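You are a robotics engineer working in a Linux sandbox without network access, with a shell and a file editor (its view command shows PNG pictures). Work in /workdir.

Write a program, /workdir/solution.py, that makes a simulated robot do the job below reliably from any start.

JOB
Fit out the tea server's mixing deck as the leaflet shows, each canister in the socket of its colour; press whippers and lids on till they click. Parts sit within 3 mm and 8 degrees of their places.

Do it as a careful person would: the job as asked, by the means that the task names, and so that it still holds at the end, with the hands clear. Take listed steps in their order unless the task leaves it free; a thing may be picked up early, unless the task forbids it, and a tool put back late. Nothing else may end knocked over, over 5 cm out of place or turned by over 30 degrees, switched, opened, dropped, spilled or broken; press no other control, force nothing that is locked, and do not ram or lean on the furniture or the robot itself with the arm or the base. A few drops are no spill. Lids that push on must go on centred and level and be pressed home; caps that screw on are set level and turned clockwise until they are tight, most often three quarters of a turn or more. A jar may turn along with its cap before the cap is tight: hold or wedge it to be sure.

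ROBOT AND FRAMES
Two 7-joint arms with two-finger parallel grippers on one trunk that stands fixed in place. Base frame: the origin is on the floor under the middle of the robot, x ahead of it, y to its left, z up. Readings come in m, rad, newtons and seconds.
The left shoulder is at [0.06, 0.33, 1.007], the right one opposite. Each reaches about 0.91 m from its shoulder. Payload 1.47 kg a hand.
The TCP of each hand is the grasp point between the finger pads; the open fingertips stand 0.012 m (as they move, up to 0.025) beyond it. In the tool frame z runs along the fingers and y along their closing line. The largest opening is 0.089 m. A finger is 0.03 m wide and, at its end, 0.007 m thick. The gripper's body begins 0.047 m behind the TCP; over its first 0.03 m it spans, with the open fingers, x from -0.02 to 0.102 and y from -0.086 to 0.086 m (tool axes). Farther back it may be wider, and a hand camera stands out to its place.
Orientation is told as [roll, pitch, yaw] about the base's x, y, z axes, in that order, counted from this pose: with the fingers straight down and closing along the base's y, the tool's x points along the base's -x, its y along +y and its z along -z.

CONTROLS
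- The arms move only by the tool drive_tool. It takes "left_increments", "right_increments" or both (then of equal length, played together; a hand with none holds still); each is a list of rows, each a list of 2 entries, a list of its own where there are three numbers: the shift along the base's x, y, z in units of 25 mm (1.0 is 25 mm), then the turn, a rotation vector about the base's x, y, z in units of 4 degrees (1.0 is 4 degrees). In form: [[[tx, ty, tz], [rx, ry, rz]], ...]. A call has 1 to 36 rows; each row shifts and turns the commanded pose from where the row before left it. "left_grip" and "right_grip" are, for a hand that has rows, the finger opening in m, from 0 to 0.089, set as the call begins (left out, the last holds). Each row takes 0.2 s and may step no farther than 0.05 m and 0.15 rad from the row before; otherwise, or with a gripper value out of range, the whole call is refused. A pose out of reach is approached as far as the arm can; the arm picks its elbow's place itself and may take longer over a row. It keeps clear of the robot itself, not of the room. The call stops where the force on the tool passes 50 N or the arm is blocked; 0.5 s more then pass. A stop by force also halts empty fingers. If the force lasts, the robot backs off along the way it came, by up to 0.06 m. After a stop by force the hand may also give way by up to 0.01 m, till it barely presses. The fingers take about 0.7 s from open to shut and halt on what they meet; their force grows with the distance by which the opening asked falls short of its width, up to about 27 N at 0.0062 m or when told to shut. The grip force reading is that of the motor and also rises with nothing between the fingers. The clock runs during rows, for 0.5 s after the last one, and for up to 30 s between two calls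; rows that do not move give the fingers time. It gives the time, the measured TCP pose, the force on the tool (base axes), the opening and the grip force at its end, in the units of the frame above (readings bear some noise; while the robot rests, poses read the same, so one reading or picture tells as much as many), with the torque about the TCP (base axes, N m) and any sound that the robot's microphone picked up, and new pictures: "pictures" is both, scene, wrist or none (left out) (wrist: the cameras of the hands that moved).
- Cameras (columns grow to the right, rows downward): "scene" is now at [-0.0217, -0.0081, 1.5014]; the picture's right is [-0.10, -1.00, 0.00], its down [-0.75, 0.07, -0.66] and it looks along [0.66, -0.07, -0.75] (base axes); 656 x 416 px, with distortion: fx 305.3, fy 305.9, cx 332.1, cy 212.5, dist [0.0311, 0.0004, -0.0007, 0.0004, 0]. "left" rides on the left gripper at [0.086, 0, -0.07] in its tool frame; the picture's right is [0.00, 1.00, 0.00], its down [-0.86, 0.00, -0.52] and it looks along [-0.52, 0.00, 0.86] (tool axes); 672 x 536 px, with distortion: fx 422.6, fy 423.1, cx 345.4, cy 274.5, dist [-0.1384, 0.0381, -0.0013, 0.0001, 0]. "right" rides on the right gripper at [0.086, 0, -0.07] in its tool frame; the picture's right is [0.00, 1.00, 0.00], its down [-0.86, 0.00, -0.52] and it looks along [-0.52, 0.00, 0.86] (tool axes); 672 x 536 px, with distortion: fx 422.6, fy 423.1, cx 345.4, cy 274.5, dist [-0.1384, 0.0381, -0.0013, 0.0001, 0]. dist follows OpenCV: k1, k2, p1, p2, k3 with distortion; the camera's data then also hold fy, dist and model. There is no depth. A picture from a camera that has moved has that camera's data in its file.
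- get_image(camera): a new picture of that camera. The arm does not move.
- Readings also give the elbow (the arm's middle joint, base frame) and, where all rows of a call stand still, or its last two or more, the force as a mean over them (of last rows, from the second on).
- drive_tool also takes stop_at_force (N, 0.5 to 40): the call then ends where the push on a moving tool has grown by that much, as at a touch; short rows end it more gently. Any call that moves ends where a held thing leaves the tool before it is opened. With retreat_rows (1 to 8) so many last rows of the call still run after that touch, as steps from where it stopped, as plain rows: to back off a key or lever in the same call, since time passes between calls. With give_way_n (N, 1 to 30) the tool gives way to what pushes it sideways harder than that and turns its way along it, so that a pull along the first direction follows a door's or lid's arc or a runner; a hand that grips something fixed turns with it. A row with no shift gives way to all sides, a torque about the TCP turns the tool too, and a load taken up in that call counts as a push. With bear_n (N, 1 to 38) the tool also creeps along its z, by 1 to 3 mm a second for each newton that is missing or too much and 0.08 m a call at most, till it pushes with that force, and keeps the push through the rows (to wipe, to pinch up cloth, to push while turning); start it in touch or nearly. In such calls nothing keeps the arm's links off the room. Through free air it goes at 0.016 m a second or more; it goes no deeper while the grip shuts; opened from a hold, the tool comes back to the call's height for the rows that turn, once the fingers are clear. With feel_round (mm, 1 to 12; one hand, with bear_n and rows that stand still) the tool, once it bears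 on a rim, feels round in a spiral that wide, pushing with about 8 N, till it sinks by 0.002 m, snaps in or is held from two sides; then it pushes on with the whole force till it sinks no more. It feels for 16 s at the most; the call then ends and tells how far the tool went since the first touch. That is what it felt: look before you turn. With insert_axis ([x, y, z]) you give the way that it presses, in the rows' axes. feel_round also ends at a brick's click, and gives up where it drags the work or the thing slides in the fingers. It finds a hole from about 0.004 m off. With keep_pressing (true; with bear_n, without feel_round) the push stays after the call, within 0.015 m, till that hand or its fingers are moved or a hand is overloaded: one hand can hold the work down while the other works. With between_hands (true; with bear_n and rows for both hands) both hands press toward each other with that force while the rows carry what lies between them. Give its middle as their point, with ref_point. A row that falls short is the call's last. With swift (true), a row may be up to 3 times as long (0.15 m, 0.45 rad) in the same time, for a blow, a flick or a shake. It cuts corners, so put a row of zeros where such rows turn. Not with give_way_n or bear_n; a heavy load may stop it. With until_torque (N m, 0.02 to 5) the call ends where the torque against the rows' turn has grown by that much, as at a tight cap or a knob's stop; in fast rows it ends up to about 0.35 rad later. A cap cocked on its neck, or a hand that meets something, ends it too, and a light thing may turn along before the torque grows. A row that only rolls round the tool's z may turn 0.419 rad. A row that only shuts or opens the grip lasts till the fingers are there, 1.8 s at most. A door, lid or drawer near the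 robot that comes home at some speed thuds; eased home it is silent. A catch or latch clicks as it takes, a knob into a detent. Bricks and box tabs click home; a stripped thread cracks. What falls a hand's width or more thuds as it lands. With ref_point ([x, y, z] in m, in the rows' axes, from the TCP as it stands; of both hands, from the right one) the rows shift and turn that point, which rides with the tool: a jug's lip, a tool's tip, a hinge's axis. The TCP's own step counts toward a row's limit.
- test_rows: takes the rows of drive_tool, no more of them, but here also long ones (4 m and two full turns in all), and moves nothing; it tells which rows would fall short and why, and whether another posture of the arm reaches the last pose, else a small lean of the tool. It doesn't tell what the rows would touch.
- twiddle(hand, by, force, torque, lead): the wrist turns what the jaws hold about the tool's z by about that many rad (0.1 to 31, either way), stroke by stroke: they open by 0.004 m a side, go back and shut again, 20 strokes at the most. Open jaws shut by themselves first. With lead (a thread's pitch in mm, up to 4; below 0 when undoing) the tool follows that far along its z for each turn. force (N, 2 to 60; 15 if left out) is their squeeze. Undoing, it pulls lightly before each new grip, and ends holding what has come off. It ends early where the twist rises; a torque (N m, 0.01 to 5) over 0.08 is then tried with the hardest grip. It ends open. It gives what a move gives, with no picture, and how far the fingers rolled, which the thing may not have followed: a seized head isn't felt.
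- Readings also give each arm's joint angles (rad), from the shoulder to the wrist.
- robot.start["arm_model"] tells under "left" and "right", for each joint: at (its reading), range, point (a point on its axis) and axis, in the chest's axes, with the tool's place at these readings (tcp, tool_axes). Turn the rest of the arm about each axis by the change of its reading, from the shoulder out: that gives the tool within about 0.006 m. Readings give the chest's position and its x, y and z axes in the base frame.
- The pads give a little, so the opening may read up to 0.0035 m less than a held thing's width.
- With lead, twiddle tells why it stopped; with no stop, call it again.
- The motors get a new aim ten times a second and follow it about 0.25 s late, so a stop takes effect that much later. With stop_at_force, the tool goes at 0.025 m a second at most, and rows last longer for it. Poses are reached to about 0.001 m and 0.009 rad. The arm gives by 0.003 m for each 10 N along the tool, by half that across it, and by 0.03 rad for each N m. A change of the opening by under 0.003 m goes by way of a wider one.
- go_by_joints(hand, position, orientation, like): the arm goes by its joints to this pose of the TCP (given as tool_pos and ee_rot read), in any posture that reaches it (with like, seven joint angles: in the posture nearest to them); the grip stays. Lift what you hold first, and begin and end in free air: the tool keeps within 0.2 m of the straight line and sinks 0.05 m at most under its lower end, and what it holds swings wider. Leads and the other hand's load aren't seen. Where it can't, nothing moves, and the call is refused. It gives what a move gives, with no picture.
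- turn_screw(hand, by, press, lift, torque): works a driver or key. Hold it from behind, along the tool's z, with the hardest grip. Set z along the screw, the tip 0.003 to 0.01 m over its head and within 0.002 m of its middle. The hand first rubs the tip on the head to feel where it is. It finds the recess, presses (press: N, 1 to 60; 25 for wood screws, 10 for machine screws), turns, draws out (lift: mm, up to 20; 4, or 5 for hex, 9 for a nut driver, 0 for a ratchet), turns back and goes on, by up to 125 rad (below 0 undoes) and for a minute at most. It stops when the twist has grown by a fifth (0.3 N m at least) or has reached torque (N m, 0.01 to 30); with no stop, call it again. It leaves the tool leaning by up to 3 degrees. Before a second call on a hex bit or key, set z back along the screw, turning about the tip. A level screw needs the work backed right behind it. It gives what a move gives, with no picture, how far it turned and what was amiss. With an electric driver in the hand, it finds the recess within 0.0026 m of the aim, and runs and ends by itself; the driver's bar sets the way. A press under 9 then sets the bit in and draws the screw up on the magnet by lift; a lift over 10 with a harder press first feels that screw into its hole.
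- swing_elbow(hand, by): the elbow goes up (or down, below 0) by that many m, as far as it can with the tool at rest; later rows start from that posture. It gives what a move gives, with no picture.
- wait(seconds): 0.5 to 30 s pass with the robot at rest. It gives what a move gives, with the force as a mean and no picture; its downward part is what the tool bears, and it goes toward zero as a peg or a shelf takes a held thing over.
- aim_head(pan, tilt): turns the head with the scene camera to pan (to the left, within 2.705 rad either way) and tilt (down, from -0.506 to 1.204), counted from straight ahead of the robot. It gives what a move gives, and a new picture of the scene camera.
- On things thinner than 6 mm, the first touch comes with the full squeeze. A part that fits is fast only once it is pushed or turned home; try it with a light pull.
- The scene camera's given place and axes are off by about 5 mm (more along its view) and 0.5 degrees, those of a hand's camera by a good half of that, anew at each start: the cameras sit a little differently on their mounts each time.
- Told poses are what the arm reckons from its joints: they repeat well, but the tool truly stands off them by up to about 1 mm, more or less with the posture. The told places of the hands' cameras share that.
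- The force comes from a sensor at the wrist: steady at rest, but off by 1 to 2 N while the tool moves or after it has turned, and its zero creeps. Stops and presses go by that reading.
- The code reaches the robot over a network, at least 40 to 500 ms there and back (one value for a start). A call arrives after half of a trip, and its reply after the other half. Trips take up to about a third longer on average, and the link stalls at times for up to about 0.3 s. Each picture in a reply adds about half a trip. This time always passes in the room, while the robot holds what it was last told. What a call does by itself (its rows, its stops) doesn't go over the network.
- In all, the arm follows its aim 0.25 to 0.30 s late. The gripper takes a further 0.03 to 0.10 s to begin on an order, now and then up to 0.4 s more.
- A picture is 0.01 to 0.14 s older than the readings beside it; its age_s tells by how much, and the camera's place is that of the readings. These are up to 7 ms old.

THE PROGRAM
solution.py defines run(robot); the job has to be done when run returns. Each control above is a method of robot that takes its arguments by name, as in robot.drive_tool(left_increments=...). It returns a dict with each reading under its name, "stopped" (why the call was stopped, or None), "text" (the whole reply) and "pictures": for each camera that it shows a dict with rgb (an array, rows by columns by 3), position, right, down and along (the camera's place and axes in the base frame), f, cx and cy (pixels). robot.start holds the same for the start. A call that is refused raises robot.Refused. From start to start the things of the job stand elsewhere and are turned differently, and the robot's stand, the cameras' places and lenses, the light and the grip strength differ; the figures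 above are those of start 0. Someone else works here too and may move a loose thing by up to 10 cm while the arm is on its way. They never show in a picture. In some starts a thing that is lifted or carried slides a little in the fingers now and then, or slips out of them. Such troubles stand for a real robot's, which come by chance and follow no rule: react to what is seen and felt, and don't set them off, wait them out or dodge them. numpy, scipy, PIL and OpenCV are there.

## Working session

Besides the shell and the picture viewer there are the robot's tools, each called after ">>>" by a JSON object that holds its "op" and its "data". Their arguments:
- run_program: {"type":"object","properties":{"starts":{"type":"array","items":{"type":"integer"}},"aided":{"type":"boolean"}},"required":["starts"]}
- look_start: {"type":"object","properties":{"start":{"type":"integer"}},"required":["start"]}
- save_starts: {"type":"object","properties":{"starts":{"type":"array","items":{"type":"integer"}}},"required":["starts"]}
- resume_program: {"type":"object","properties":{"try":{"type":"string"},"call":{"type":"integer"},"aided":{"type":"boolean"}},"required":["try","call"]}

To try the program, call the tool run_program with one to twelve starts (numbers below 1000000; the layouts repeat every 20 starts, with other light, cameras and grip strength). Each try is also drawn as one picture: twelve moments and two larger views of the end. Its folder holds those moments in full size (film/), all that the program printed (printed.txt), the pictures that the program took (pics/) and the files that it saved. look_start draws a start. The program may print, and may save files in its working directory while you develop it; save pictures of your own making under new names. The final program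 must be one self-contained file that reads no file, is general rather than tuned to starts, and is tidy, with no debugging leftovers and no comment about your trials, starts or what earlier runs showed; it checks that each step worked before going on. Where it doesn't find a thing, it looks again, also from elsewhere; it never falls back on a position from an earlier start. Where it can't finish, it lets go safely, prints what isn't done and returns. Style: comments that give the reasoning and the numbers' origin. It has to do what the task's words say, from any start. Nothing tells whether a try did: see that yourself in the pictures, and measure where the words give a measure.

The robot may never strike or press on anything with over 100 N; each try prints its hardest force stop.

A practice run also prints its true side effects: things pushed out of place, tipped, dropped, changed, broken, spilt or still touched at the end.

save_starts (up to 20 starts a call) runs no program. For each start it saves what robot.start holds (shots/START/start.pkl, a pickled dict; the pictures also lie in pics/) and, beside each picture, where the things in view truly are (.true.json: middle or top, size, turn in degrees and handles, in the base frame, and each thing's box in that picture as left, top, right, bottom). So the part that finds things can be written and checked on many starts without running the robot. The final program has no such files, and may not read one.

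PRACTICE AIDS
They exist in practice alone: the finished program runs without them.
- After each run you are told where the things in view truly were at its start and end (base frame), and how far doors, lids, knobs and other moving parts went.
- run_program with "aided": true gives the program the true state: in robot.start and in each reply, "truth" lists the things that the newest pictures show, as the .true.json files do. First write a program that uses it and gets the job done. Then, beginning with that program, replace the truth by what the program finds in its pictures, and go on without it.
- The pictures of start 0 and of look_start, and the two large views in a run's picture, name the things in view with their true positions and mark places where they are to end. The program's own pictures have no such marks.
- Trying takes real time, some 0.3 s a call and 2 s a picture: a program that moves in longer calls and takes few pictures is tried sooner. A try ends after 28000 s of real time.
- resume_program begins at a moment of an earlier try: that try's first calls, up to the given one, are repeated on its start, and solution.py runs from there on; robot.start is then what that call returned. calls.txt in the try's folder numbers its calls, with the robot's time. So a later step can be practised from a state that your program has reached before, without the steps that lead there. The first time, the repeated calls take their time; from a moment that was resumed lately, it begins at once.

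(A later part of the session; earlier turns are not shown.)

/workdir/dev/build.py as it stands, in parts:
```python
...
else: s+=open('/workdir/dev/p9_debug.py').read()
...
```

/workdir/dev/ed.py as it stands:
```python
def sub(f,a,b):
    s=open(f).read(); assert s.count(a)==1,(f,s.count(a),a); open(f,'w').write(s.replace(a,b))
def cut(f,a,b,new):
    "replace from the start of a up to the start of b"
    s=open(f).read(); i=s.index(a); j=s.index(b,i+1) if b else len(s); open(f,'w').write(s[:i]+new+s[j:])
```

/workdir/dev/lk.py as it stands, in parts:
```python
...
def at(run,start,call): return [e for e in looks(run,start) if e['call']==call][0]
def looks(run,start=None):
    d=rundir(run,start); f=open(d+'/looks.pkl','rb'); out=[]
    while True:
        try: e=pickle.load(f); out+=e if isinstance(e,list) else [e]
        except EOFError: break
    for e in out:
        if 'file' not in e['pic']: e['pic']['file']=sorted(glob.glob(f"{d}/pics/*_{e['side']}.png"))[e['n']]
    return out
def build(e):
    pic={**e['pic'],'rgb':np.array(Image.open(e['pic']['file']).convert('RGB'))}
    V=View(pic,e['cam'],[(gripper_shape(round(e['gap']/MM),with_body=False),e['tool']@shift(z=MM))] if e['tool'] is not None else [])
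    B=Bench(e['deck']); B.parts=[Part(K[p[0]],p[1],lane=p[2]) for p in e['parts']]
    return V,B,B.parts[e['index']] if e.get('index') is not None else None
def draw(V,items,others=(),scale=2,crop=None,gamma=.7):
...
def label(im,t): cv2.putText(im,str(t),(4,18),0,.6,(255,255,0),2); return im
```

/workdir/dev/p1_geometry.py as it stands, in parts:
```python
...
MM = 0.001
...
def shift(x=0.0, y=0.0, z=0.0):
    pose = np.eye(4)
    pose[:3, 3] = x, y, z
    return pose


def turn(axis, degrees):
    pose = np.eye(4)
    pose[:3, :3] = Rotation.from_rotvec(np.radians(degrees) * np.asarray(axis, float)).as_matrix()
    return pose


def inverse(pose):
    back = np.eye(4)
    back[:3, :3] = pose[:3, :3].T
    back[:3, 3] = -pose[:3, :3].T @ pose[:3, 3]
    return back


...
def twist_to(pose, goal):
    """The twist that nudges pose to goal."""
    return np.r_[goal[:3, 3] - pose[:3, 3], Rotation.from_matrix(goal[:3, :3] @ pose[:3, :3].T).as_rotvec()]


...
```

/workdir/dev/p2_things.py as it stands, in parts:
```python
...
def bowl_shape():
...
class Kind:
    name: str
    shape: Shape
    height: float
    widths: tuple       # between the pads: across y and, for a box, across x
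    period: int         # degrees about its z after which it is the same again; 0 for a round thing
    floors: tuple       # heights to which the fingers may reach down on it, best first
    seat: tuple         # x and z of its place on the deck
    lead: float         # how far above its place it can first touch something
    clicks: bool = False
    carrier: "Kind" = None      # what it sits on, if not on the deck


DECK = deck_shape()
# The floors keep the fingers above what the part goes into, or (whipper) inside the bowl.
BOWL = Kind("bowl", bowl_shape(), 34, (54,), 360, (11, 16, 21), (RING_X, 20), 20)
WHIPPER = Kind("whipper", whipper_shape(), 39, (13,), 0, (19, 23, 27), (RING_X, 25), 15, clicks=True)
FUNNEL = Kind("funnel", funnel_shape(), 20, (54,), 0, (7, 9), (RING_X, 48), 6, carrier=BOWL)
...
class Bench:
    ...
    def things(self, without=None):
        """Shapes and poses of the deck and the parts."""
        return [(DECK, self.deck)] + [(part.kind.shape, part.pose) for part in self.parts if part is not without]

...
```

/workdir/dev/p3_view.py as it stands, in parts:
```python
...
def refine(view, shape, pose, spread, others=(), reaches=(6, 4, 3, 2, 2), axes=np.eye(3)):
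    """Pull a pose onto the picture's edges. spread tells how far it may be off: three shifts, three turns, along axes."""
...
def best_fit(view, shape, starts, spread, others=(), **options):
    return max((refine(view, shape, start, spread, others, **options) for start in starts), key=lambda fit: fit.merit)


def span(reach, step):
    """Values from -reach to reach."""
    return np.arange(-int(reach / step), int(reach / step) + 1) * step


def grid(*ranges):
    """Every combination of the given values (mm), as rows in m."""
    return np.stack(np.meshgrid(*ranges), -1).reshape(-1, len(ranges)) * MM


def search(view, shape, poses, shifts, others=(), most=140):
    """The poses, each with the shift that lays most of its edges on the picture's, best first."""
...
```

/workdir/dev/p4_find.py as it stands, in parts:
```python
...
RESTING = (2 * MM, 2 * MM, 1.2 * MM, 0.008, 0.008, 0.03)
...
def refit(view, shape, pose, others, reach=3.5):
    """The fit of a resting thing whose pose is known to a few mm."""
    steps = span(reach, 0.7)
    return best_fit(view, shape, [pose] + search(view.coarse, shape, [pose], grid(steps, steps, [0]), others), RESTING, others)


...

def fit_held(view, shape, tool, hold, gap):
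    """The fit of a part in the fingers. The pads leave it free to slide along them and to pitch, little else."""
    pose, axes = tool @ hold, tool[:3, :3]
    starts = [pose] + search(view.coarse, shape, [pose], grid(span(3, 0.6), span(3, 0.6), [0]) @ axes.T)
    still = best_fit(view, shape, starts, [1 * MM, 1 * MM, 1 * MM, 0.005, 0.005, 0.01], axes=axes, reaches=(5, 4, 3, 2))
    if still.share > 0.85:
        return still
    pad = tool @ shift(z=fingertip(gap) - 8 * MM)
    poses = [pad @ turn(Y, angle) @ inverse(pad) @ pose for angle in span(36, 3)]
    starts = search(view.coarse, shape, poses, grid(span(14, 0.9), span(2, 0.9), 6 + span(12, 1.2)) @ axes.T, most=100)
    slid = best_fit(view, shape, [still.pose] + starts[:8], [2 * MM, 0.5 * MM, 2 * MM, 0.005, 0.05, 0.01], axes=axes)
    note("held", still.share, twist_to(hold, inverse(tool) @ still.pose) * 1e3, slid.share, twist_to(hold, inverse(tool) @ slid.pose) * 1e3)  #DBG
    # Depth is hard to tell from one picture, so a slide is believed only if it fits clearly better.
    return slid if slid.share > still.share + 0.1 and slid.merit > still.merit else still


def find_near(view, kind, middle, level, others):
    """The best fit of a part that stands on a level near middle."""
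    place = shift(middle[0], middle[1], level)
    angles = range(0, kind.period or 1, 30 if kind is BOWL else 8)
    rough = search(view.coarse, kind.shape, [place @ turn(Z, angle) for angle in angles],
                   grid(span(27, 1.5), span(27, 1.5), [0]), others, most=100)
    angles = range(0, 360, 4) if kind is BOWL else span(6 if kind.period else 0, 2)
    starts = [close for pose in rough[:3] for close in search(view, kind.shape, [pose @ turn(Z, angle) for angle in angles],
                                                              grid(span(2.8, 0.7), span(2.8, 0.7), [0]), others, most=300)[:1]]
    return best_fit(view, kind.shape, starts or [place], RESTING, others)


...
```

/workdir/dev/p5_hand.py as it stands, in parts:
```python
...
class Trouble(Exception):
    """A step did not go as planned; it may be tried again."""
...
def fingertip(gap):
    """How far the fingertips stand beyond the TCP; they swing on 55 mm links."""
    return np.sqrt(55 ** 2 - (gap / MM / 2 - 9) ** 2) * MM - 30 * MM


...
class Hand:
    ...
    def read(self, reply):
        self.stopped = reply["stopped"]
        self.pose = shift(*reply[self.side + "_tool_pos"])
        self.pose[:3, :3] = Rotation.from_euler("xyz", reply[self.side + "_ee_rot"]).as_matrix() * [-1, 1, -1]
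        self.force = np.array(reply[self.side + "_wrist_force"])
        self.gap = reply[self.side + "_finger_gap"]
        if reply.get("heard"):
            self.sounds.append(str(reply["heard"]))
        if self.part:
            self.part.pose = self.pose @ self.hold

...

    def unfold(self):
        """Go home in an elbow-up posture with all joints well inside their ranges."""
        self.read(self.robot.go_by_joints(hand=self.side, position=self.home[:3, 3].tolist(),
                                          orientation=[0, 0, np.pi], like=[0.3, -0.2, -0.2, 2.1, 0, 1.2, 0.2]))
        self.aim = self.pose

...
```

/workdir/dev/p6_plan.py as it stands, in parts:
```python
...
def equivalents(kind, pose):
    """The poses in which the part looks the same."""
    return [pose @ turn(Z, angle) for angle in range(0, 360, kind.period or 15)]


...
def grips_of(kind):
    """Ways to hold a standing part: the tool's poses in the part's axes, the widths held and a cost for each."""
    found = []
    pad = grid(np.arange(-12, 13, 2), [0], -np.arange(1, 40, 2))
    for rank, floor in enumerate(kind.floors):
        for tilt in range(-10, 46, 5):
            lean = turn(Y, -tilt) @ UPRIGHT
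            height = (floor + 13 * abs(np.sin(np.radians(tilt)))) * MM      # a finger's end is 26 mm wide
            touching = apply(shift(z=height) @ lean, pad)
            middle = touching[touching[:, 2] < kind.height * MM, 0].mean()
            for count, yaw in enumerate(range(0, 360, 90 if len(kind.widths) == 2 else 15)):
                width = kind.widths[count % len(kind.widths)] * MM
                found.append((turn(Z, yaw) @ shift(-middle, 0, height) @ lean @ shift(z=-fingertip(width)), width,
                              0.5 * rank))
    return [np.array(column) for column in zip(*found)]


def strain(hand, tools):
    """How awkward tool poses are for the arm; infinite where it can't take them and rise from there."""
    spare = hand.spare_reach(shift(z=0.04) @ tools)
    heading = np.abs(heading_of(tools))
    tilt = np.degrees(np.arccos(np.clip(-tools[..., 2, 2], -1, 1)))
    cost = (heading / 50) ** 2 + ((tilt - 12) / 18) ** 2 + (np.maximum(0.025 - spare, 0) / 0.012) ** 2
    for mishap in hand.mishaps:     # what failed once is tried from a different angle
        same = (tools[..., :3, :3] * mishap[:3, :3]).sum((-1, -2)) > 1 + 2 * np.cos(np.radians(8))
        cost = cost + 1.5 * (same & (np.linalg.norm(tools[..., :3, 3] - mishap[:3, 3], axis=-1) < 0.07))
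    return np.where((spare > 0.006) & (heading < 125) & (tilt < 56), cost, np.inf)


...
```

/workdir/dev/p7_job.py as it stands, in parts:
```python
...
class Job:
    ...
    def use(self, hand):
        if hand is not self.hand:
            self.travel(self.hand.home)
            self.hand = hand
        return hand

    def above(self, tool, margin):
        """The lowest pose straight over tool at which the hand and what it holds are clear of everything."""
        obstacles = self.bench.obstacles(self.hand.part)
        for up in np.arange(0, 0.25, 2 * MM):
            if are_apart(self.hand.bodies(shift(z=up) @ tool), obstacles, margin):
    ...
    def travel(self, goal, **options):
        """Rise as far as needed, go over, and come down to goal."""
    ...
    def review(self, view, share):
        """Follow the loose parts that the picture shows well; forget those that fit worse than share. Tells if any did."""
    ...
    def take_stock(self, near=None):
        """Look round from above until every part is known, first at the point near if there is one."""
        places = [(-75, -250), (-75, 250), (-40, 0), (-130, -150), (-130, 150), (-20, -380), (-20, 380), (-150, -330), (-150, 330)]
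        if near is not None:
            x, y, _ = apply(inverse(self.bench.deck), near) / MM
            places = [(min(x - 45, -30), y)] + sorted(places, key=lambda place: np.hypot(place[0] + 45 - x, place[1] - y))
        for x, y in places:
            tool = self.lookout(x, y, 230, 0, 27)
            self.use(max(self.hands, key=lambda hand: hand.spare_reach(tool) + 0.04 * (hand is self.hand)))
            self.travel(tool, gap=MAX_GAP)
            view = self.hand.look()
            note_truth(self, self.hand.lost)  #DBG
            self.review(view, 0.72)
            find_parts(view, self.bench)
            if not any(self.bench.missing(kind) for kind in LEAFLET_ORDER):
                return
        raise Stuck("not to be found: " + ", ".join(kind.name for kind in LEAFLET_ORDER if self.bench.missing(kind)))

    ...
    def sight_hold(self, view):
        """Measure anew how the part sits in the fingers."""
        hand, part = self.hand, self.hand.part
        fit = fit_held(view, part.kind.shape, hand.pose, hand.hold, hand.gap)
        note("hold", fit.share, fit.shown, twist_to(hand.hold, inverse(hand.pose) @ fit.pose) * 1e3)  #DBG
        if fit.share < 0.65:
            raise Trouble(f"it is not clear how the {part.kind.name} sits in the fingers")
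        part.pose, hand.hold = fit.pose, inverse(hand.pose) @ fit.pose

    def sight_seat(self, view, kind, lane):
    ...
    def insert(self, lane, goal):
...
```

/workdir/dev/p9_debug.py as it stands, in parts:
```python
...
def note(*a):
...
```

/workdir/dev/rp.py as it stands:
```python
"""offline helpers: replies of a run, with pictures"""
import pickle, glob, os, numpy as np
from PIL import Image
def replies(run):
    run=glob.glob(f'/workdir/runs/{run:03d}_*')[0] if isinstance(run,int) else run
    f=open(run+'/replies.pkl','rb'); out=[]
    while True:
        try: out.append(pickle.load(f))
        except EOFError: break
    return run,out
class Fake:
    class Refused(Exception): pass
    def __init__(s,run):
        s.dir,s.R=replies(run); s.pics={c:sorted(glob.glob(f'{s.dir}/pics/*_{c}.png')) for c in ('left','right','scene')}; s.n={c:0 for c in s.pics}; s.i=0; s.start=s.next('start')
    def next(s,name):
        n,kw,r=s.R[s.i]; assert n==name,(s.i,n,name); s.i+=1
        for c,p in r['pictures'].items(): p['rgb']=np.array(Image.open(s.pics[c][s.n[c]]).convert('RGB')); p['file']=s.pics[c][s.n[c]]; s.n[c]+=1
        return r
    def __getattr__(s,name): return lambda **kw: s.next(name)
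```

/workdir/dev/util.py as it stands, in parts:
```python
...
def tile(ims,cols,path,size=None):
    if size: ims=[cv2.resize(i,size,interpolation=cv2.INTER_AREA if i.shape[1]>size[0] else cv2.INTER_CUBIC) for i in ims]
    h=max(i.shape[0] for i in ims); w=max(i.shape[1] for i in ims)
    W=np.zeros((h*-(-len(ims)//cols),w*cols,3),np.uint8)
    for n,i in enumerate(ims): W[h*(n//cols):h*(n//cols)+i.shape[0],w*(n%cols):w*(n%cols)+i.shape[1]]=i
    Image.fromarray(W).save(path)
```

```bash
cd /workdir/dev; cat > t19.py <<'E'
from lk import *
ims=[]
for run,st,call in [(11,10,184),(11,13,183),(11,16,180),(11,16,167),(11,9,None),(11,4,None)]:
    if call is None:
        L=[e for e in looks(run,st) if e['index'] is not None and e['parts'][e['index']][0]=='canister']; e=L[-1]
    else: e=at(run,st,call)
    V,B,p=build(e); others=B.things()[1:]
    f=refit(V,DECK,B.deck,others,reach=5)
    note('--',st,e['call'],e['side'],e['tool'],f.share,f.shown,f.merit,f.pose,[t['centre'] for t in e['truth'] if 'deck' in t['name']])
    for dx in (-2,-1,1,2):
        g=refine(V,DECK,shift(dx*MM)@f.pose,RESTING,others,reaches=(3,2,2)); note(dx,g.share,g.merit,g.pose)
    ims.append(label(draw(V,[(DECK,f.pose)],others,scale=1),f'{st} {e["call"]}'))
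tile(ims,3,'/tmp/a.png')
E
python3 t19.py
```

```text
  0    0 -- 10 184 left <724 23 866 h1 t10> 0.53 0.19 -2.15 <682.2 -54.5 750.3 y0.4 l0.1> [[0.682, -0.055, 0.77]]
  0    0 -2 0.82 27.95 <681.3 -54.4 750.2 y0.3 l0.2>
  0    0 -1 0.81 26.56 <681.3 -54.4 750.2 y0.3 l0.2>
  0    0 1 0.58 3.29 <683.4 -54.5 750.3 y0.4 l0.1>
  0    0 2 0.57 2.07 <684.5 -54.4 750.3 y0.4 l0.1>
  0    0 -- 13 183 left <736 42 867 h-0 t15> 0.53 0.20 -2.22 <694.2 -34.9 751.0 y-0.8 l0.1> [[0.693, -0.035, 0.77]]
  0    0 -2 0.79 24.71 <693.2 -34.8 751.0 y-0.8 l0.2>
  0    0 -1 0.79 24.71 <693.2 -34.8 751.0 y-0.8 l0.2>
  0    0 1 0.50 -5.07 <694.9 -34.9 751.1 y-0.8 l0.1>
  0    0 2 0.59 4.50 <696.4 -34.8 751.1 y-0.8 l0.1>
  0    0 -- 16 180 left <731 74 865 h-0 t10> 0.60 0.19 5.25 <688.2 -3.8 750.8 y-0.3 l0.2> [[0.686, -0.004, 0.77]]
  0    0 -2 0.86 30.21 <687.3 -3.7 750.6 y-0.4 l0.3>
  0    0 -1 0.86 30.19 <687.3 -3.7 750.6 y-0.4 l0.3>
  0    0 1 0.58 3.45 <689.4 -3.8 750.7 y-0.3 l0.2>
  0    0 2 0.64 9.51 <690.5 -3.8 750.7 y-0.3 l0.2>
  0    0 -- 16 167 left <728 -5 868 h-0 t15> 0.71 0.32 28.53 <688.3 -3.7 750.8 y-0.3 l0.1> [[0.686, -0.004, 0.77]]
  0    0 -2 0.92 59.75 <687.3 -3.7 750.6 y-0.3 l0.2>
  0    0 -1 0.92 59.74 <687.3 -3.7 750.6 y-0.3 l0.2>
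  0    0 1 0.71 28.38 <688.4 -3.7 750.8 y-0.3 l0.1>
  0    0 2 0.66 21.08 <690.5 -3.7 750.6 y-0.3 l0.1>
  0    0 -- 9 184 left <722 70 866 h1 t10> 0.86 0.20 34.20 <682.2 -9.4 750.5 y0.8 l0.2> [[0.684, -0.01, 0.77]]
  0    0 -2 0.80 21.99 <680.0 -9.4 750.5 y0.8 l0.2>
  0    0 -1 0.87 35.14 <682.3 -9.4 750.5 y0.8 l0.3>
  0    0 1 0.65 10.47 <683.2 -9.4 750.5 y0.8 l0.2>
  0    0 2 0.60 6.09 <684.4 -9.4 750.4 y0.8 l0.2>
  0    0 -- 4 178 left <727 46 865 h1 t10> 0.86 0.20 32.64 <686.3 -32.6 749.9 y1.1 l0.2> [[0.685, -0.033, 0.77]]
  0    0 -2 0.84 24.56 <684.2 -32.6 749.9 y1.1 l0.4>
  0    0 -1 0.86 32.73 <686.3 -32.6 749.9 y1.1 l0.3>
  0    0 1 0.56 0.61 <687.2 -32.6 749.9 y1.1 l0.3>
  0    0 2 0.60 5.57 <688.5 -32.6 750.0 y1.1 l0.2>
```

View /tmp/a.png

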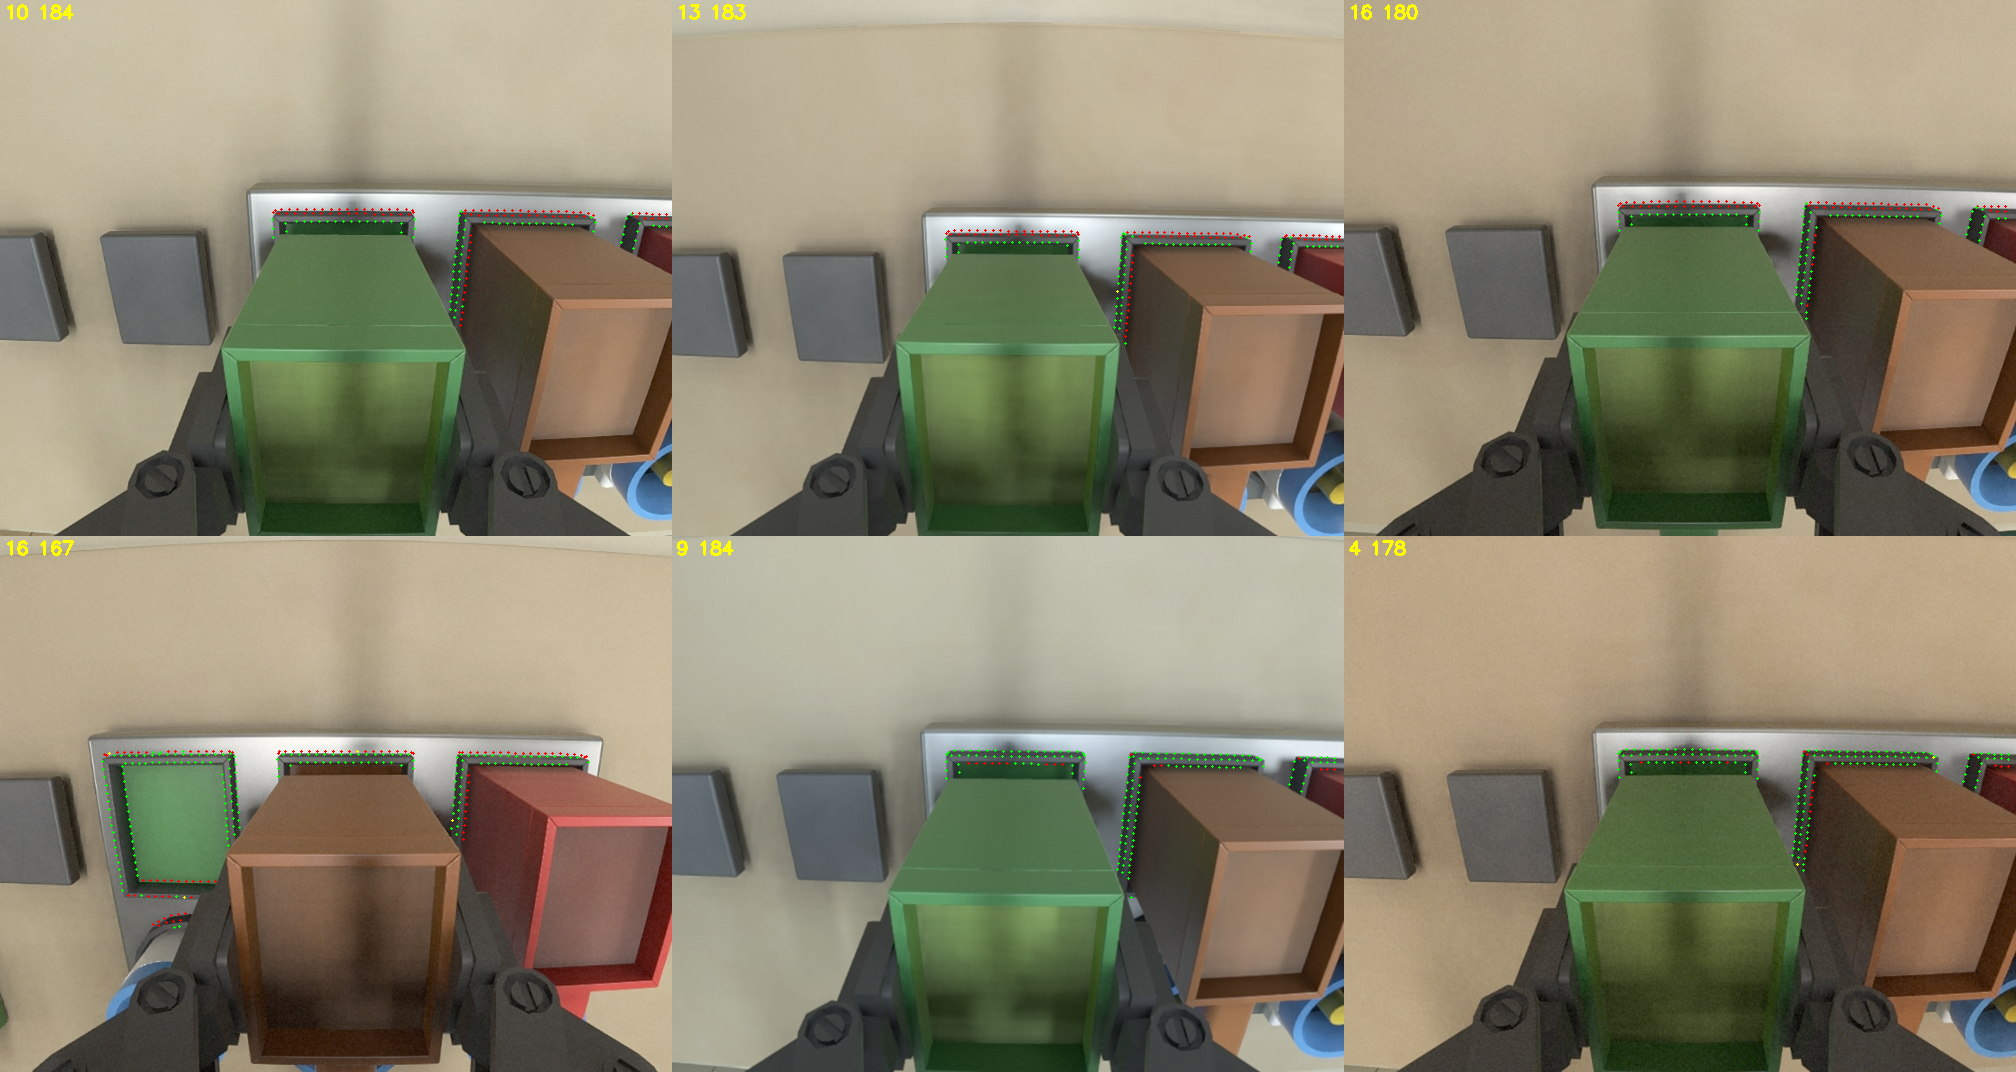

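```bash
cd /workdir/dev; cat > t20.py <<'E'
import glob,numpy as np
from rp import replies
np.set_printoptions(precision=2,suppress=True,linewidth=200)
for d in sorted(glob.glob('/workdir/runs/01[01]_*')):
    _,R=replies(d)
    for side in ('left','right'):
        Q=np.array([r[side+'_joint angles'] for n,k,r in R[3:] if side+'_joint angles' in r])
        E=np.array([r[side+'_elbow'] for n,k,r in R[3:] if side+'_joint angles' in r])
        print(d[-11:],side[0],'min',Q.min(0),'max',Q.max(0),'elbow z',E[:,2].min().round(2))
_,R=replies('/workdir/runs/011_start15')
for i,(n,k,r) in enumerate(R):
    if i>225 and 'right_joint angles' in r and 'right_increments' in k: print(i,np.array(r['right_joint angles']),np.array(r['right_tool_pos']),np.array(r['right_ee_rot']),np.array(r['right_elbow']))
E
python3 t20.py | cut -c1-190 | head -70
```

```text
/010_start2 l min [ 0.07 -0.24 -0.24  0.34 -0.48  0.12 -0.48] max [0.68 1.22 0.42 2.35 0.34 1.54 1.63] elbow z 1.06
/010_start2 r min [-0.1  -0.25 -0.35  1.04 -0.45  0.06 -0.62] max [0.76 0.95 0.36 2.31 0.24 1.28 1.75] elbow z 1.14
/010_start3 l min [-0.01 -0.24 -0.24  0.93 -0.43  0.11 -0.53] max [0.78 1.   0.38 2.13 0.3  1.28 1.6 ] elbow z 1.12
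/010_start3 r min [-0.02 -0.26 -0.36  0.84 -0.38  0.09 -0.59] max [0.85 1.05 0.34 2.27 0.19 1.27 1.73] elbow z 1.11
/010_start4 l min [ 0.12 -0.24 -0.28  1.03 -0.5   0.13 -0.48] max [ 0.7   0.86  0.4   2.21 -0.04  1.27  1.47] elbow z 1.16
/010_start4 r min [ 0.13 -0.26 -0.46  1.29 -0.38  0.06 -0.64] max [0.82 0.87 0.33 2.19 0.1  1.28 1.4 ] elbow z 1.16
/010_start6 l min [ 0.09 -0.24 -0.25  0.32 -0.5   0.17 -0.44] max [0.7  1.25 0.43 2.25 0.39 1.45 1.66] elbow z 1.05
/010_start6 r min [-0.13 -0.25 -0.31  0.87 -0.47  0.06 -0.69] max [0.75 1.04 0.3  2.24 0.17 1.34 1.68] elbow z 1.11
/010_start7 l min [ 0.12 -0.24 -0.26  0.48 -0.43  0.15 -0.47] max [0.71 1.16 0.38 2.27 0.4  1.4  1.66] elbow z 1.08
/010_start7 r min [-0.18 -0.25 -0.45  0.89 -0.55  0.06 -1.01] max [0.95 1.03 0.34 2.36 0.27 1.34 1.69] elbow z 1.11
/010_start9 l min [ 0.16 -0.3  -0.29  1.21 -0.44  0.08 -0.54] max [0.71 0.76 0.38 2.49 0.14 1.27 1.46] elbow z 1.18
/010_start9 r min [ 0.14 -0.28 -0.4   1.25 -0.41  0.08 -0.58] max [0.69 0.73 0.36 2.45 0.23 1.28 1.44] elbow z 1.19
011_start10 l min [ 0.2  -0.25 -0.3   0.91 -0.46  0.16 -0.44] max [0.71 1.   0.41 2.27 0.48 1.28 1.64] elbow z 1.12
011_start10 r min [-0.19 -0.31 -0.32  0.88 -0.37  0.03 -0.7 ] max [0.76 1.   0.31 2.49 0.24 1.43 1.69] elbow z 1.12
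011_start11 l min [ 0.01 -0.24 -0.26  1.   -0.45  0.12 -0.52] max [0.67 1.   0.39 2.2  0.31 1.27 1.62] elbow z 1.12
011_start11 r min [ 0.01 -0.25 -0.35  0.91 -0.45  0.1  -0.61] max [0.85 1.02 0.31 2.25 0.17 1.41 1.69] elbow z 1.12
011_start12 l min [ 0.08 -0.24 -0.23  0.82 -0.49  0.16 -0.43] max [0.69 0.97 0.43 2.43 0.03 1.31 1.48] elbow z 1.13
011_start12 r min [ 0.11 -0.31 -0.79  1.15 -0.35  0.05 -0.7 ] max [0.92 0.88 0.3  2.44 0.48 1.34 1.36] elbow z 1.15
011_start13 l min [ 0.2  -0.25 -0.36  0.91 -0.42  0.14 -0.49] max [0.7  1.03 0.38 2.2  0.51 1.28 1.57] elbow z 1.11
011_start13 r min [-0.15 -0.25 -0.35  0.84 -0.39  0.07 -0.64] max [0.78 1.04 0.34 2.21 0.16 1.37 1.74] elbow z 1.11
011_start15 l min [-0.28 -0.25 -0.23  0.99 -0.57  0.14 -0.47] max [0.71 0.97 0.44 2.23 0.19 1.27 1.7 ] elbow z 1.13
011_start15 r min [ 0.13 -1.46 -2.27  0.94 -1.61  0.05 -0.65] max [3.06 1.   0.32 2.34 0.55 1.99 1.4 ] elbow z 1.04
011_start16 l min [-0.04 -0.24 -0.27  0.94 -0.44  0.11 -0.55] max [0.77 1.02 0.38 2.23 0.29 1.27 1.63] elbow z 1.12
011_start16 r min [ 0.05 -0.25 -0.34  0.91 -0.39  0.11 -0.57] max [0.87 1.02 0.35 2.23 0.22 1.41 1.68] elbow z 1.12
/011_start4 l min [ 0.1  -0.25 -0.28  0.98 -0.47  0.13 -0.48] max [0.7  0.97 0.4  2.26 0.35 1.27 1.66] elbow z 1.13
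/011_start4 r min [-0.03 -0.25 -0.32  0.94 -0.38  0.05 -0.64] max [0.79 1.06 0.32 2.21 0.15 1.37 1.64] elbow z 1.1
/011_start9 l min [ 0.   -0.25 -0.29  0.95 -0.44  0.08 -0.54] max [0.79 1.05 0.37 2.2  0.31 1.27 1.64] elbow z 1.11
/011_start9 r min [ 0.02 -0.26 -0.38  1.05 -0.43  0.07 -0.56] max [0.89 0.95 0.37 2.23 0.27 1.28 1.7 ] elbow z 1.13
273 [ 0.93  0.88 -0.24  1.28  0.26  0.75 -0.13] [0.58 0.17 0.81] [ 0.    0.26 -2.37] [ 0.22 -0.13  1.15]
275 [ 0.93  0.93 -0.22  1.28  0.26  0.69 -0.14] [0.58 0.17 0.78] [ 0.    0.26 -2.37] [ 0.23 -0.13  1.14]
277 [ 0.93  0.93 -0.22  1.28  0.26  0.69 -0.14] [0.58 0.17 0.78] [ 0.    0.26 -2.37] [ 0.23 -0.13  1.14]
278 [ 0.75  0.85 -0.51  1.16  0.31  0.98  0.32] [ 0.72 -0.04  0.9 ] [0.   0.26 3.12] [ 0.26 -0.18  1.17]
280 [ 0.68  0.94 -0.47  0.96  0.33  1.16  0.32] [ 0.72 -0.04  0.89] [0.   0.17 3.12] [ 0.28 -0.18  1.14]
282 [ 0.68  0.95 -0.47  0.98  0.33  1.14  0.32] [ 0.72 -0.04  0.88] [0.01 0.17 3.12] [ 0.28 -0.18  1.14]
283 [ 0.68  0.95 -0.46  0.97  0.33  1.13  0.32] [ 0.72 -0.04  0.88] [0.   0.17 3.12] [ 0.28 -0.18  1.14]
284 [ 0.68  0.94 -0.47  0.96  0.33  1.16  0.33] [ 0.72 -0.04  0.89] [0.   0.17 3.12] [ 0.28 -0.18  1.14]
285 [ 0.68  0.94 -0.47  0.96  0.33  1.16  0.33] [ 0.72 -0.04  0.89] [0.01 0.17 3.12] [ 0.28 -0.18  1.14]
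287 [ 0.68  0.94 -0.46  0.99  0.33  1.13  0.32] [ 0.72 -0.03  0.89] [-0.01  0.17  3.12] [ 0.28 -0.18  1.14]
288 [ 0.68  0.93 -0.46  1.    0.33  1.11  0.32] [ 0.72 -0.03  0.89] [-0.01  0.18  3.12] [ 0.28 -0.18  1.14]
289 [ 0.67  0.93 -0.46  0.98  0.33  1.15  0.32] [ 0.72 -0.03  0.89] [-0.01  0.17  3.12] [ 0.28 -0.18  1.15]
290 [ 0.67  0.95 -0.46  0.94  0.32  1.17  0.34] [ 0.72 -0.04  0.89] [0.01 0.16 3.11] [ 0.28 -0.18  1.14]
292 [ 0.74  0.85 -0.49  1.15  0.29  0.98  0.34] [ 0.72 -0.04  0.9 ] [0.   0.26 3.12] [ 0.26 -0.18  1.17]
294 [ 0.74  0.86 -0.48  1.16  0.3   0.96  0.33] [ 0.72 -0.04  0.89] [0.   0.26 3.12] [ 0.26 -0.18  1.16]
295 [ 0.74  0.87 -0.48  1.18  0.3   0.94  0.33] [ 0.72 -0.04  0.88] [-0.    0.26  3.12] [ 0.26 -0.18  1.16]
296 [ 0.74  0.86 -0.48  1.18  0.3   0.93  0.33] [ 0.72 -0.04  0.88] [0.   0.26 3.12] [ 0.26 -0.18  1.16]
297 [ 0.74  0.87 -0.48  1.18  0.3   0.94  0.33] [ 0.72 -0.04  0.88] [0.   0.25 3.12] [ 0.26 -0.18  1.16]
298 [ 0.73  0.85 -0.48  1.14  0.29  0.99  0.33] [ 0.72 -0.04  0.9 ] [0.   0.26 3.12] [ 0.26 -0.18  1.17]
300 [ 0.73  0.85 -0.48  1.14  0.29  0.99  0.33] [ 0.72 -0.04  0.9 ] [0.   0.25 3.12] [ 0.26 -0.18  1.17]
301 [ 1.07  0.44 -0.65  1.69  0.06  0.68  0.48] [ 0.65 -0.04  0.98] [ 0.    0.47 -3.14] [ 0.17 -0.2   1.25]
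```

```bash
cd /workdir/dev; cat > t20.py <<'E'
import glob,numpy as np
from rp import replies
np.set_printoptions(precision=2,suppress=True,linewidth=200)
_,R=replies('/workdir/runs/011_start15')
last=None
for i,(n,k,r) in enumerate(R):
    if i>190 and 'right_joint angles' in r and 'right_increments' in k:
        q=np.array(r['right_joint angles'])
        if last is None or abs(q-last).max()>.25: print(i,q,np.array(r['right_tool_pos']),np.array(r['right_ee_rot']),np.array(r['right_elbow']))
        last=q
E
python3 t20.py | cut -c1-150 | head -40; tail -45 ../runs/011_start15/log.txt | grep -v TRUE | cut -c1-160
```

```text
191 [ 2.83 -1.4  -1.58  1.13 -1.28  1.75  0.85] [ 0.65 -0.12  0.84] [ 0.   -0.17  3.12] [ 0.35 -0.37  1.06]
199 [ 2.79 -1.06 -1.5   1.68 -1.51  1.47  1.37] [0.58 0.03 0.98] [-0.    0.47 -3.14] [ 0.32 -0.37  1.15]
203 [ 3.06 -1.26 -1.57  1.3  -1.55  1.56  1.23] [0.62 0.07 0.92] [0.   0.29 3.13] [ 0.34 -0.3   1.1 ]
205 [ 1.88 -1.34 -0.97  1.99 -1.07  1.99  0.91] [ 0.47 -0.33  1.03] [-0.01  0.    3.14] [ 0.18 -0.58  1.1 ]
209 [ 0.98  0.95 -0.48  0.99  0.3   1.15  0.62] [0.61 0.13 0.88] [0.   0.17 3.13] [ 0.23 -0.12  1.14]
214 [ 0.66  0.82 -0.5   1.27  0.37  0.98  0.15] [ 0.72 -0.12  0.87] [0.   0.17 3.13] [ 0.27 -0.2   1.17]
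222 [ 0.79 -0.32 -0.69  2.11 -0.21  1.28  0.18] [ 0.47 -0.33  1.03] [ 0.    0.   -3.14] [ 0.05 -0.39  1.3 ]
273 [ 0.93  0.88 -0.24  1.28  0.26  0.75 -0.13] [0.58 0.17 0.81] [ 0.    0.26 -2.37] [ 0.22 -0.13  1.15]
278 [ 0.75  0.85 -0.51  1.16  0.31  0.98  0.32] [ 0.72 -0.04  0.9 ] [0.   0.26 3.12] [ 0.26 -0.18  1.17]
301 [ 1.07  0.44 -0.65  1.69  0.06  0.68  0.48] [ 0.65 -0.04  0.98] [ 0.    0.47 -3.14] [ 0.17 -0.2   1.25]
240  445 grip 48.00 [-0.1 0.2 0.1]
242  450 hold 0.98 0.71 [0.1 0.3 -0.2 3.9 0.8 1.6]
242  450 seat 0.82 0.18 [0.0 0.2 0.0 -0.3]
244  454 push 6 [0.0 0.2 0.1] [-0.1 0.0 -0.4] []
247  457 check 0.96 0.83 [0.5 0.3 0.3 -2.0 0.4 4.5]
247  457 == lid 0 left 0.65 70.00 <719 212 783 h-1 t15> <724 41 879 h-1 t15>
249  460 resight 1.00 0.85 [-0.1 0.4 -0.7 -9.6]
251  463 resight 0.97 0.85 [-0.2 0.1 -0.5 -0.1]
252  465 grip 48.00 [0.1 0.1 0.1]
254  469 hold 0.96 0.71 [2.8 2.3 0.6 -0.8 1.0 12.6]
254  469 seat 0.98 0.25 [-0.4 0.3 -0.2 -9.2]
256  470 hold 0.89 0.72 [-2.2 -0.8 1.5 -0.3 2.8 -0.7]
256  470 seat 0.93 0.32 [0.0 -0.3 -0.0 1.8]
258  474 !! snap stopped in row 6 (left hand): the force on the tool changed by as much as was asked; the commanded pose now lies on the row's line, as far alon
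258  474 push 6 [1.5 -0.7 1.9] [0.6 -0.4 -0.7] ['snap']
261  476 check 0.98 0.85 [-1.0 0.2 -0.9 1.2 -2.4 6.1]
261  476 == lid 1 left 10.12 80.00 <720 132 780 h89 t10> <582 173 780 h-46 t10>
263  491 resight 0.91 0.99 [-0.4 -0.2 -0.4 3.1]
265  494 resight 0.90 0.99 [0.2 0.2 -0.1 0.3]
266  496 grip 58.00 [-0.7 0.3 2.1]
268  502 hold 0.88 0.88 [1.2 0.7 0.2 2.0 3.0 -1.8]
271  507 == lid 1 right 1.66 70.00 <578 173 783 h44 t15> <722 -37 879 h-1 t15>
274  514 resight 0.98 0.85 [0.1 0.7 -0.3 0.1]
276  518 resight 0.96 0.85 [-0.1 -0.2 -0.5 1.6]
277  520 grip 48.00 [0.0 0.0 0.0]
279  526 held 0.84 [-0.1 -0.5 0.8 -2.0 0.7 1.9] 0.95 [4.2 1.7 -3.0 -1.6 91.0 8.3]
279  526 hold 0.95 0.72 [4.2 1.7 -3.0 -1.6 91.0 8.3]
279  526 seat 0.97 0.31 [-0.3 0.1 -0.0 -1.6]
281  528 hold 0.94 0.72 [0.0 0.1 0.6 0.8 0.2 0.4]
281  528 seat 0.95 0.29 [0.4 0.0 0.2 -4.1]
283  531 push 6 [0.7 -0.7 6.7] [0.4 -0.3 0.9] []
286  534 held 0.83 [-0.1 0.6 -0.7 0.4 -2.2 -0.7] 0.88 [-2.7 -0.1 1.6 0.0 -59.0 -2.1]
286  534 hold 0.83 0.72 [-0.1 0.6 -0.7 0.4 -2.2 -0.7]
286  534 seat 0.95 0.31 [-0.1 0.3 0.2 0.5]
288  538 push 6 [0.5 0.7 11.3] [-0.2 -0.6 1.5] []
291  540 held 0.83 [0.2 0.0 0.2 -0.1 -0.1 0.5] 0.95 [-4.1 -2.0 3.9 -1.1 -90.0 -4.3]
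291  540 hold 0.95 0.74 [-4.1 -2.0 3.9 -1.1 -90.0 -4.3]
291  540 seat 0.93 0.30 [0.4 0.0 0.2 5.2]
293  542 hold 0.94 0.74 [-0.1 0.0 -0.5 -0.2 -0.5 0.8]
293  542 seat 0.93 0.31 [-0.4 -0.3 0.1 4.8]
295  546 !! snap 
295  546 push 6 [0.4 -0.0 -0.4] [0.5 -0.1 4.0] ['snap']
299  550 check 0.82 0.85 [0.1 0.0 -1.0 -1.1 1.4 -1.5]
299  550 TROUBLE there is no way to take hold of the lid
302  553 TROUBLE there is no way to take hold of the lid
```

```bash
cd /workdir/dev; mkdir -p old/c3; cp p*.py old/c3/; cat > /tmp/e.py <<'E'
import sys; sys.path.insert(0,'/workdir/dev')
from ed import *
# --- flats of the bowl
sub('p2_things.py','''    carrier: "Kind" = None      # what it sits on, if not on the deck
''','''    carrier: "Kind" = None      # what it sits on, if not on the deck

    @property
    def flats(self):
        """The turns (degrees) at which the pads meet it squarely. A round part is a 16-gon that would roll off its corners."""
        return np.arange(0, 360, 90) if len(self.widths) == 2 else np.arange(11.25 if self.period else 0, 360, 22.5)
''')
sub('p2_things.py','bowl_shape(), 34, (54,)','bowl_shape(), 34, (53,)')
sub('p6_plan.py','enumerate(range(0, 360, 90 if len(kind.widths) == 2 else 15))','enumerate(kind.flats)')
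sub('p6_plan.py','for angle in range(0, 360, kind.period or 15)]','for angle in np.arange(0, 360, kind.period or 22.5)]')
sub('p6_plan.py','''    tilt = np.degrees(np.arccos(np.clip(-tools[..., 2, 2], -1, 1)))
    cost = (heading / 50) ** 2 + ((tilt - 12) / 18) ** 2 + (np.maximum(0.025 - spare, 0) / 0.012) ** 2
''','''    tilt = np.degrees(np.arctan2(tools[..., 2, 0], -tools[..., 2, 2]))      # above 0 it lifts the camera for a better view
    roll = np.degrees(np.arcsin(np.clip(tools[..., 2, 1], -1, 1)))
    cost = (heading / 50) ** 2 + ((tilt - 12) / 18) ** 2 + (roll / 15) ** 2 + (np.maximum(0.025 - spare, 0) / 0.012) ** 2
''')
sub('p6_plan.py','(heading < 125) & (tilt < 56), cost','(heading < 125) & (tilt > -46) & (tilt < 56) & (np.abs(roll) < 40), cost')
# --- refit
sub('p4_find.py','''    return best_fit(view, shape, [pose] + search(view.coarse, shape, [pose], grid(steps, steps, [0]), others), RESTING, others)
''','''    fit = best_fit(view, shape, [pose] + search(view.coarse, shape, [pose], grid(steps, steps, [0]), others), RESTING, others)
    if fit.share > 0.95:
        return fit
    # Edges run side by side as little as 1 mm apart, and a fit can settle on the wrong ones.
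    starts = [shift(*step) @ fit.pose for step in 1.2 * MM * np.array([X, -X, Y, -Y])]
    return max(fit, best_fit(view, shape, starts, RESTING, others, reaches=(3, 2, 2)), key=lambda fit: fit.merit)
''')
cut('p4_find.py','def fit_held','def find_near','''def fit_held(view, shape, tool, hold, gap):
    """The fit of a part in the fingers, and whether it has slid. The pads leave it free to sink and to pitch, little else."""
    pose, axes = tool @ hold, tool[:3, :3]
    starts = [pose] + search(view.coarse, shape, [pose], grid(span(3, 0.6), span(1.2, 0.6), [0]) @ axes.T)
    still = best_fit(view, shape, starts, [1 * MM, 1 * MM, 1 * MM, 0.005, 0.005, 0.01], axes=axes, reaches=(5, 4, 3, 2))
    if still.share > 0.74:
        return still, False
    pad = tool @ shift(z=fingertip(gap) - 8 * MM)
    poses = [pad @ turn(Y, angle) @ inverse(pad) @ pose for angle in span(36, 3)]
    starts = search(view.coarse, shape, poses, grid(span(14, 0.9), span(2, 0.9), 9 + span(9, 1.2)) @ axes.T, most=100)
    slid = best_fit(view, shape, [still.pose] + starts[:8], [2 * MM, 0.5 * MM, 2 * MM, 0.005, 0.05, 0.01], axes=axes)
    note("held", still.share, twist_to(hold, inverse(tool) @ still.pose) * 1e3, slid.share, twist_to(hold, inverse(tool) @ slid.pose) * 1e3)  #DBG
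    # Depth is hard to tell from one picture, so a slide is believed only if it fits clearly better.
    return (slid, True) if slid.share > still.share + 0.15 and slid.merit > still.merit else (still, False)


''')
sub('p7_job.py','''        fit = fit_held(view, part.kind.shape, hand.pose, hand.hold, hand.gap)
''','''        fit, has_slid = fit_held(view, part.kind.shape, hand.pose, hand.hold, hand.gap)
''')
sub('p7_job.py','''        if fit.share < 0.65:
            raise Trouble(f"it is not clear how the {part.kind.name} sits in the fingers")
        part.pose, hand.hold = fit.pose, inverse(hand.pose) @ fit.pose
''','''        if fit.share < 0.6:
            raise Trouble(f"it is not clear how the {part.kind.name} sits in the fingers")
        part.pose, hand.hold = fit.pose, inverse(hand.pose) @ fit.pose
        if has_slid:
            raise Trouble(f"the {part.kind.name} has slid in the fingers")
''')
# --- posture
sub('p5_hand.py','''        self.gap = reply[self.side + "_finger_gap"]
''','''        self.gap = reply[self.side + "_finger_gap"]
        self.joints = reply[self.side + "_joint angles"]
''')
sub('p5_hand.py','''    def unfold(self):''','''    @property
    def is_twisted(self):
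        """Near the body the first and third joint can run off against each other, toward the ends of their ranges."""
        return max(abs(self.joints[0] - 0.3), abs(self.joints[2])) > 1.1

    def unfold(self):''')
sub('p7_job.py','''            self.hand = hand
        return hand
''','''            self.hand = hand
        if hand.is_twisted:
            self.travel(hand.home)
            hand.unfold()
            note("unfolded", hand.joints)  #DBG
        return hand
''')
sub('p7_job.py','self.review(view, 0.72)','self.review(view, 0.52)')
E
python3 /tmp/e.py && python3 build.py && python3 t19.py | grep -e --; cat t16.py
```

```text
1435 lines
  0    0 -- 10 184 left <724 23 866 h1 t10> 0.82 0.19 26.95 <681.3 -54.4 750.2 y0.3 l0.2> [[0.682, -0.055, 0.77]]
  0    0 -- 13 183 left <736 42 867 h-0 t15> 0.79 0.19 24.71 <693.2 -34.8 751.0 y-0.8 l0.2> [[0.693, -0.035, 0.77]]
  0    0 -- 16 180 left <731 74 865 h-0 t10> 0.86 0.18 30.00 <687.3 -3.7 750.6 y-0.4 l0.3> [[0.686, -0.004, 0.77]]
  0    0 -- 16 167 left <728 -5 868 h-0 t15> 0.92 0.30 59.74 <687.3 -3.7 750.6 y-0.3 l0.2> [[0.686, -0.004, 0.77]]
  0    0 -- 9 184 left <722 70 866 h1 t10> 0.88 0.20 36.10 <682.2 -9.4 750.5 y0.8 l0.2> [[0.684, -0.01, 0.77]]
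  0    0 -- 4 178 left <727 46 865 h1 t10> 0.86 0.20 32.74 <686.3 -32.6 749.9 y1.1 l0.3> [[0.685, -0.033, 0.77]]
from lk import *
V_=len(sys.argv)>1
if not V_: solution.note=lambda *a:None
for run,st in [(9,1),(10,2),(10,3),(10,4),(10,6),(10,7),(10,9)]:
    if V_ and str(st) not in sys.argv[1:]: continue
    L=looks(run,st); d,m=pickle.load(open(f'/tmp/cal_{run}_{st}.pkl','rb')); B=Bench(d); t=time.time()
    truth={}
    for e in L[11:13]:
        e['cam']=told_camera(e['pic'])@m[e['side']=='right']; V,_,p=build(e); find_parts(V,B)
        for x in e['truth']: truth[x['name'],round(x['centre'][1],2)]=x
    T=[true_part(x) for x in truth.values() if x['name'] in KINDS or x['name'].endswith('canister')]
    err=[]
    for p in B.parts:
        q=min((q for q in T if q.kind is p.kind),key=lambda q:np.linalg.norm(q.pose[:2,3]-p.pose[:2,3]))
        err.append((np.linalg.norm(q.pose[:2,3]-p.pose[:2,3])*1e3,abs(wrapped(yaw_of(q.pose)-yaw_of(p.pose),p.kind.period)) if p.kind.period else 0))
    print(run,st,len(B.parts),np.max(err,0).round(1),round(time.time()-t,1))
```

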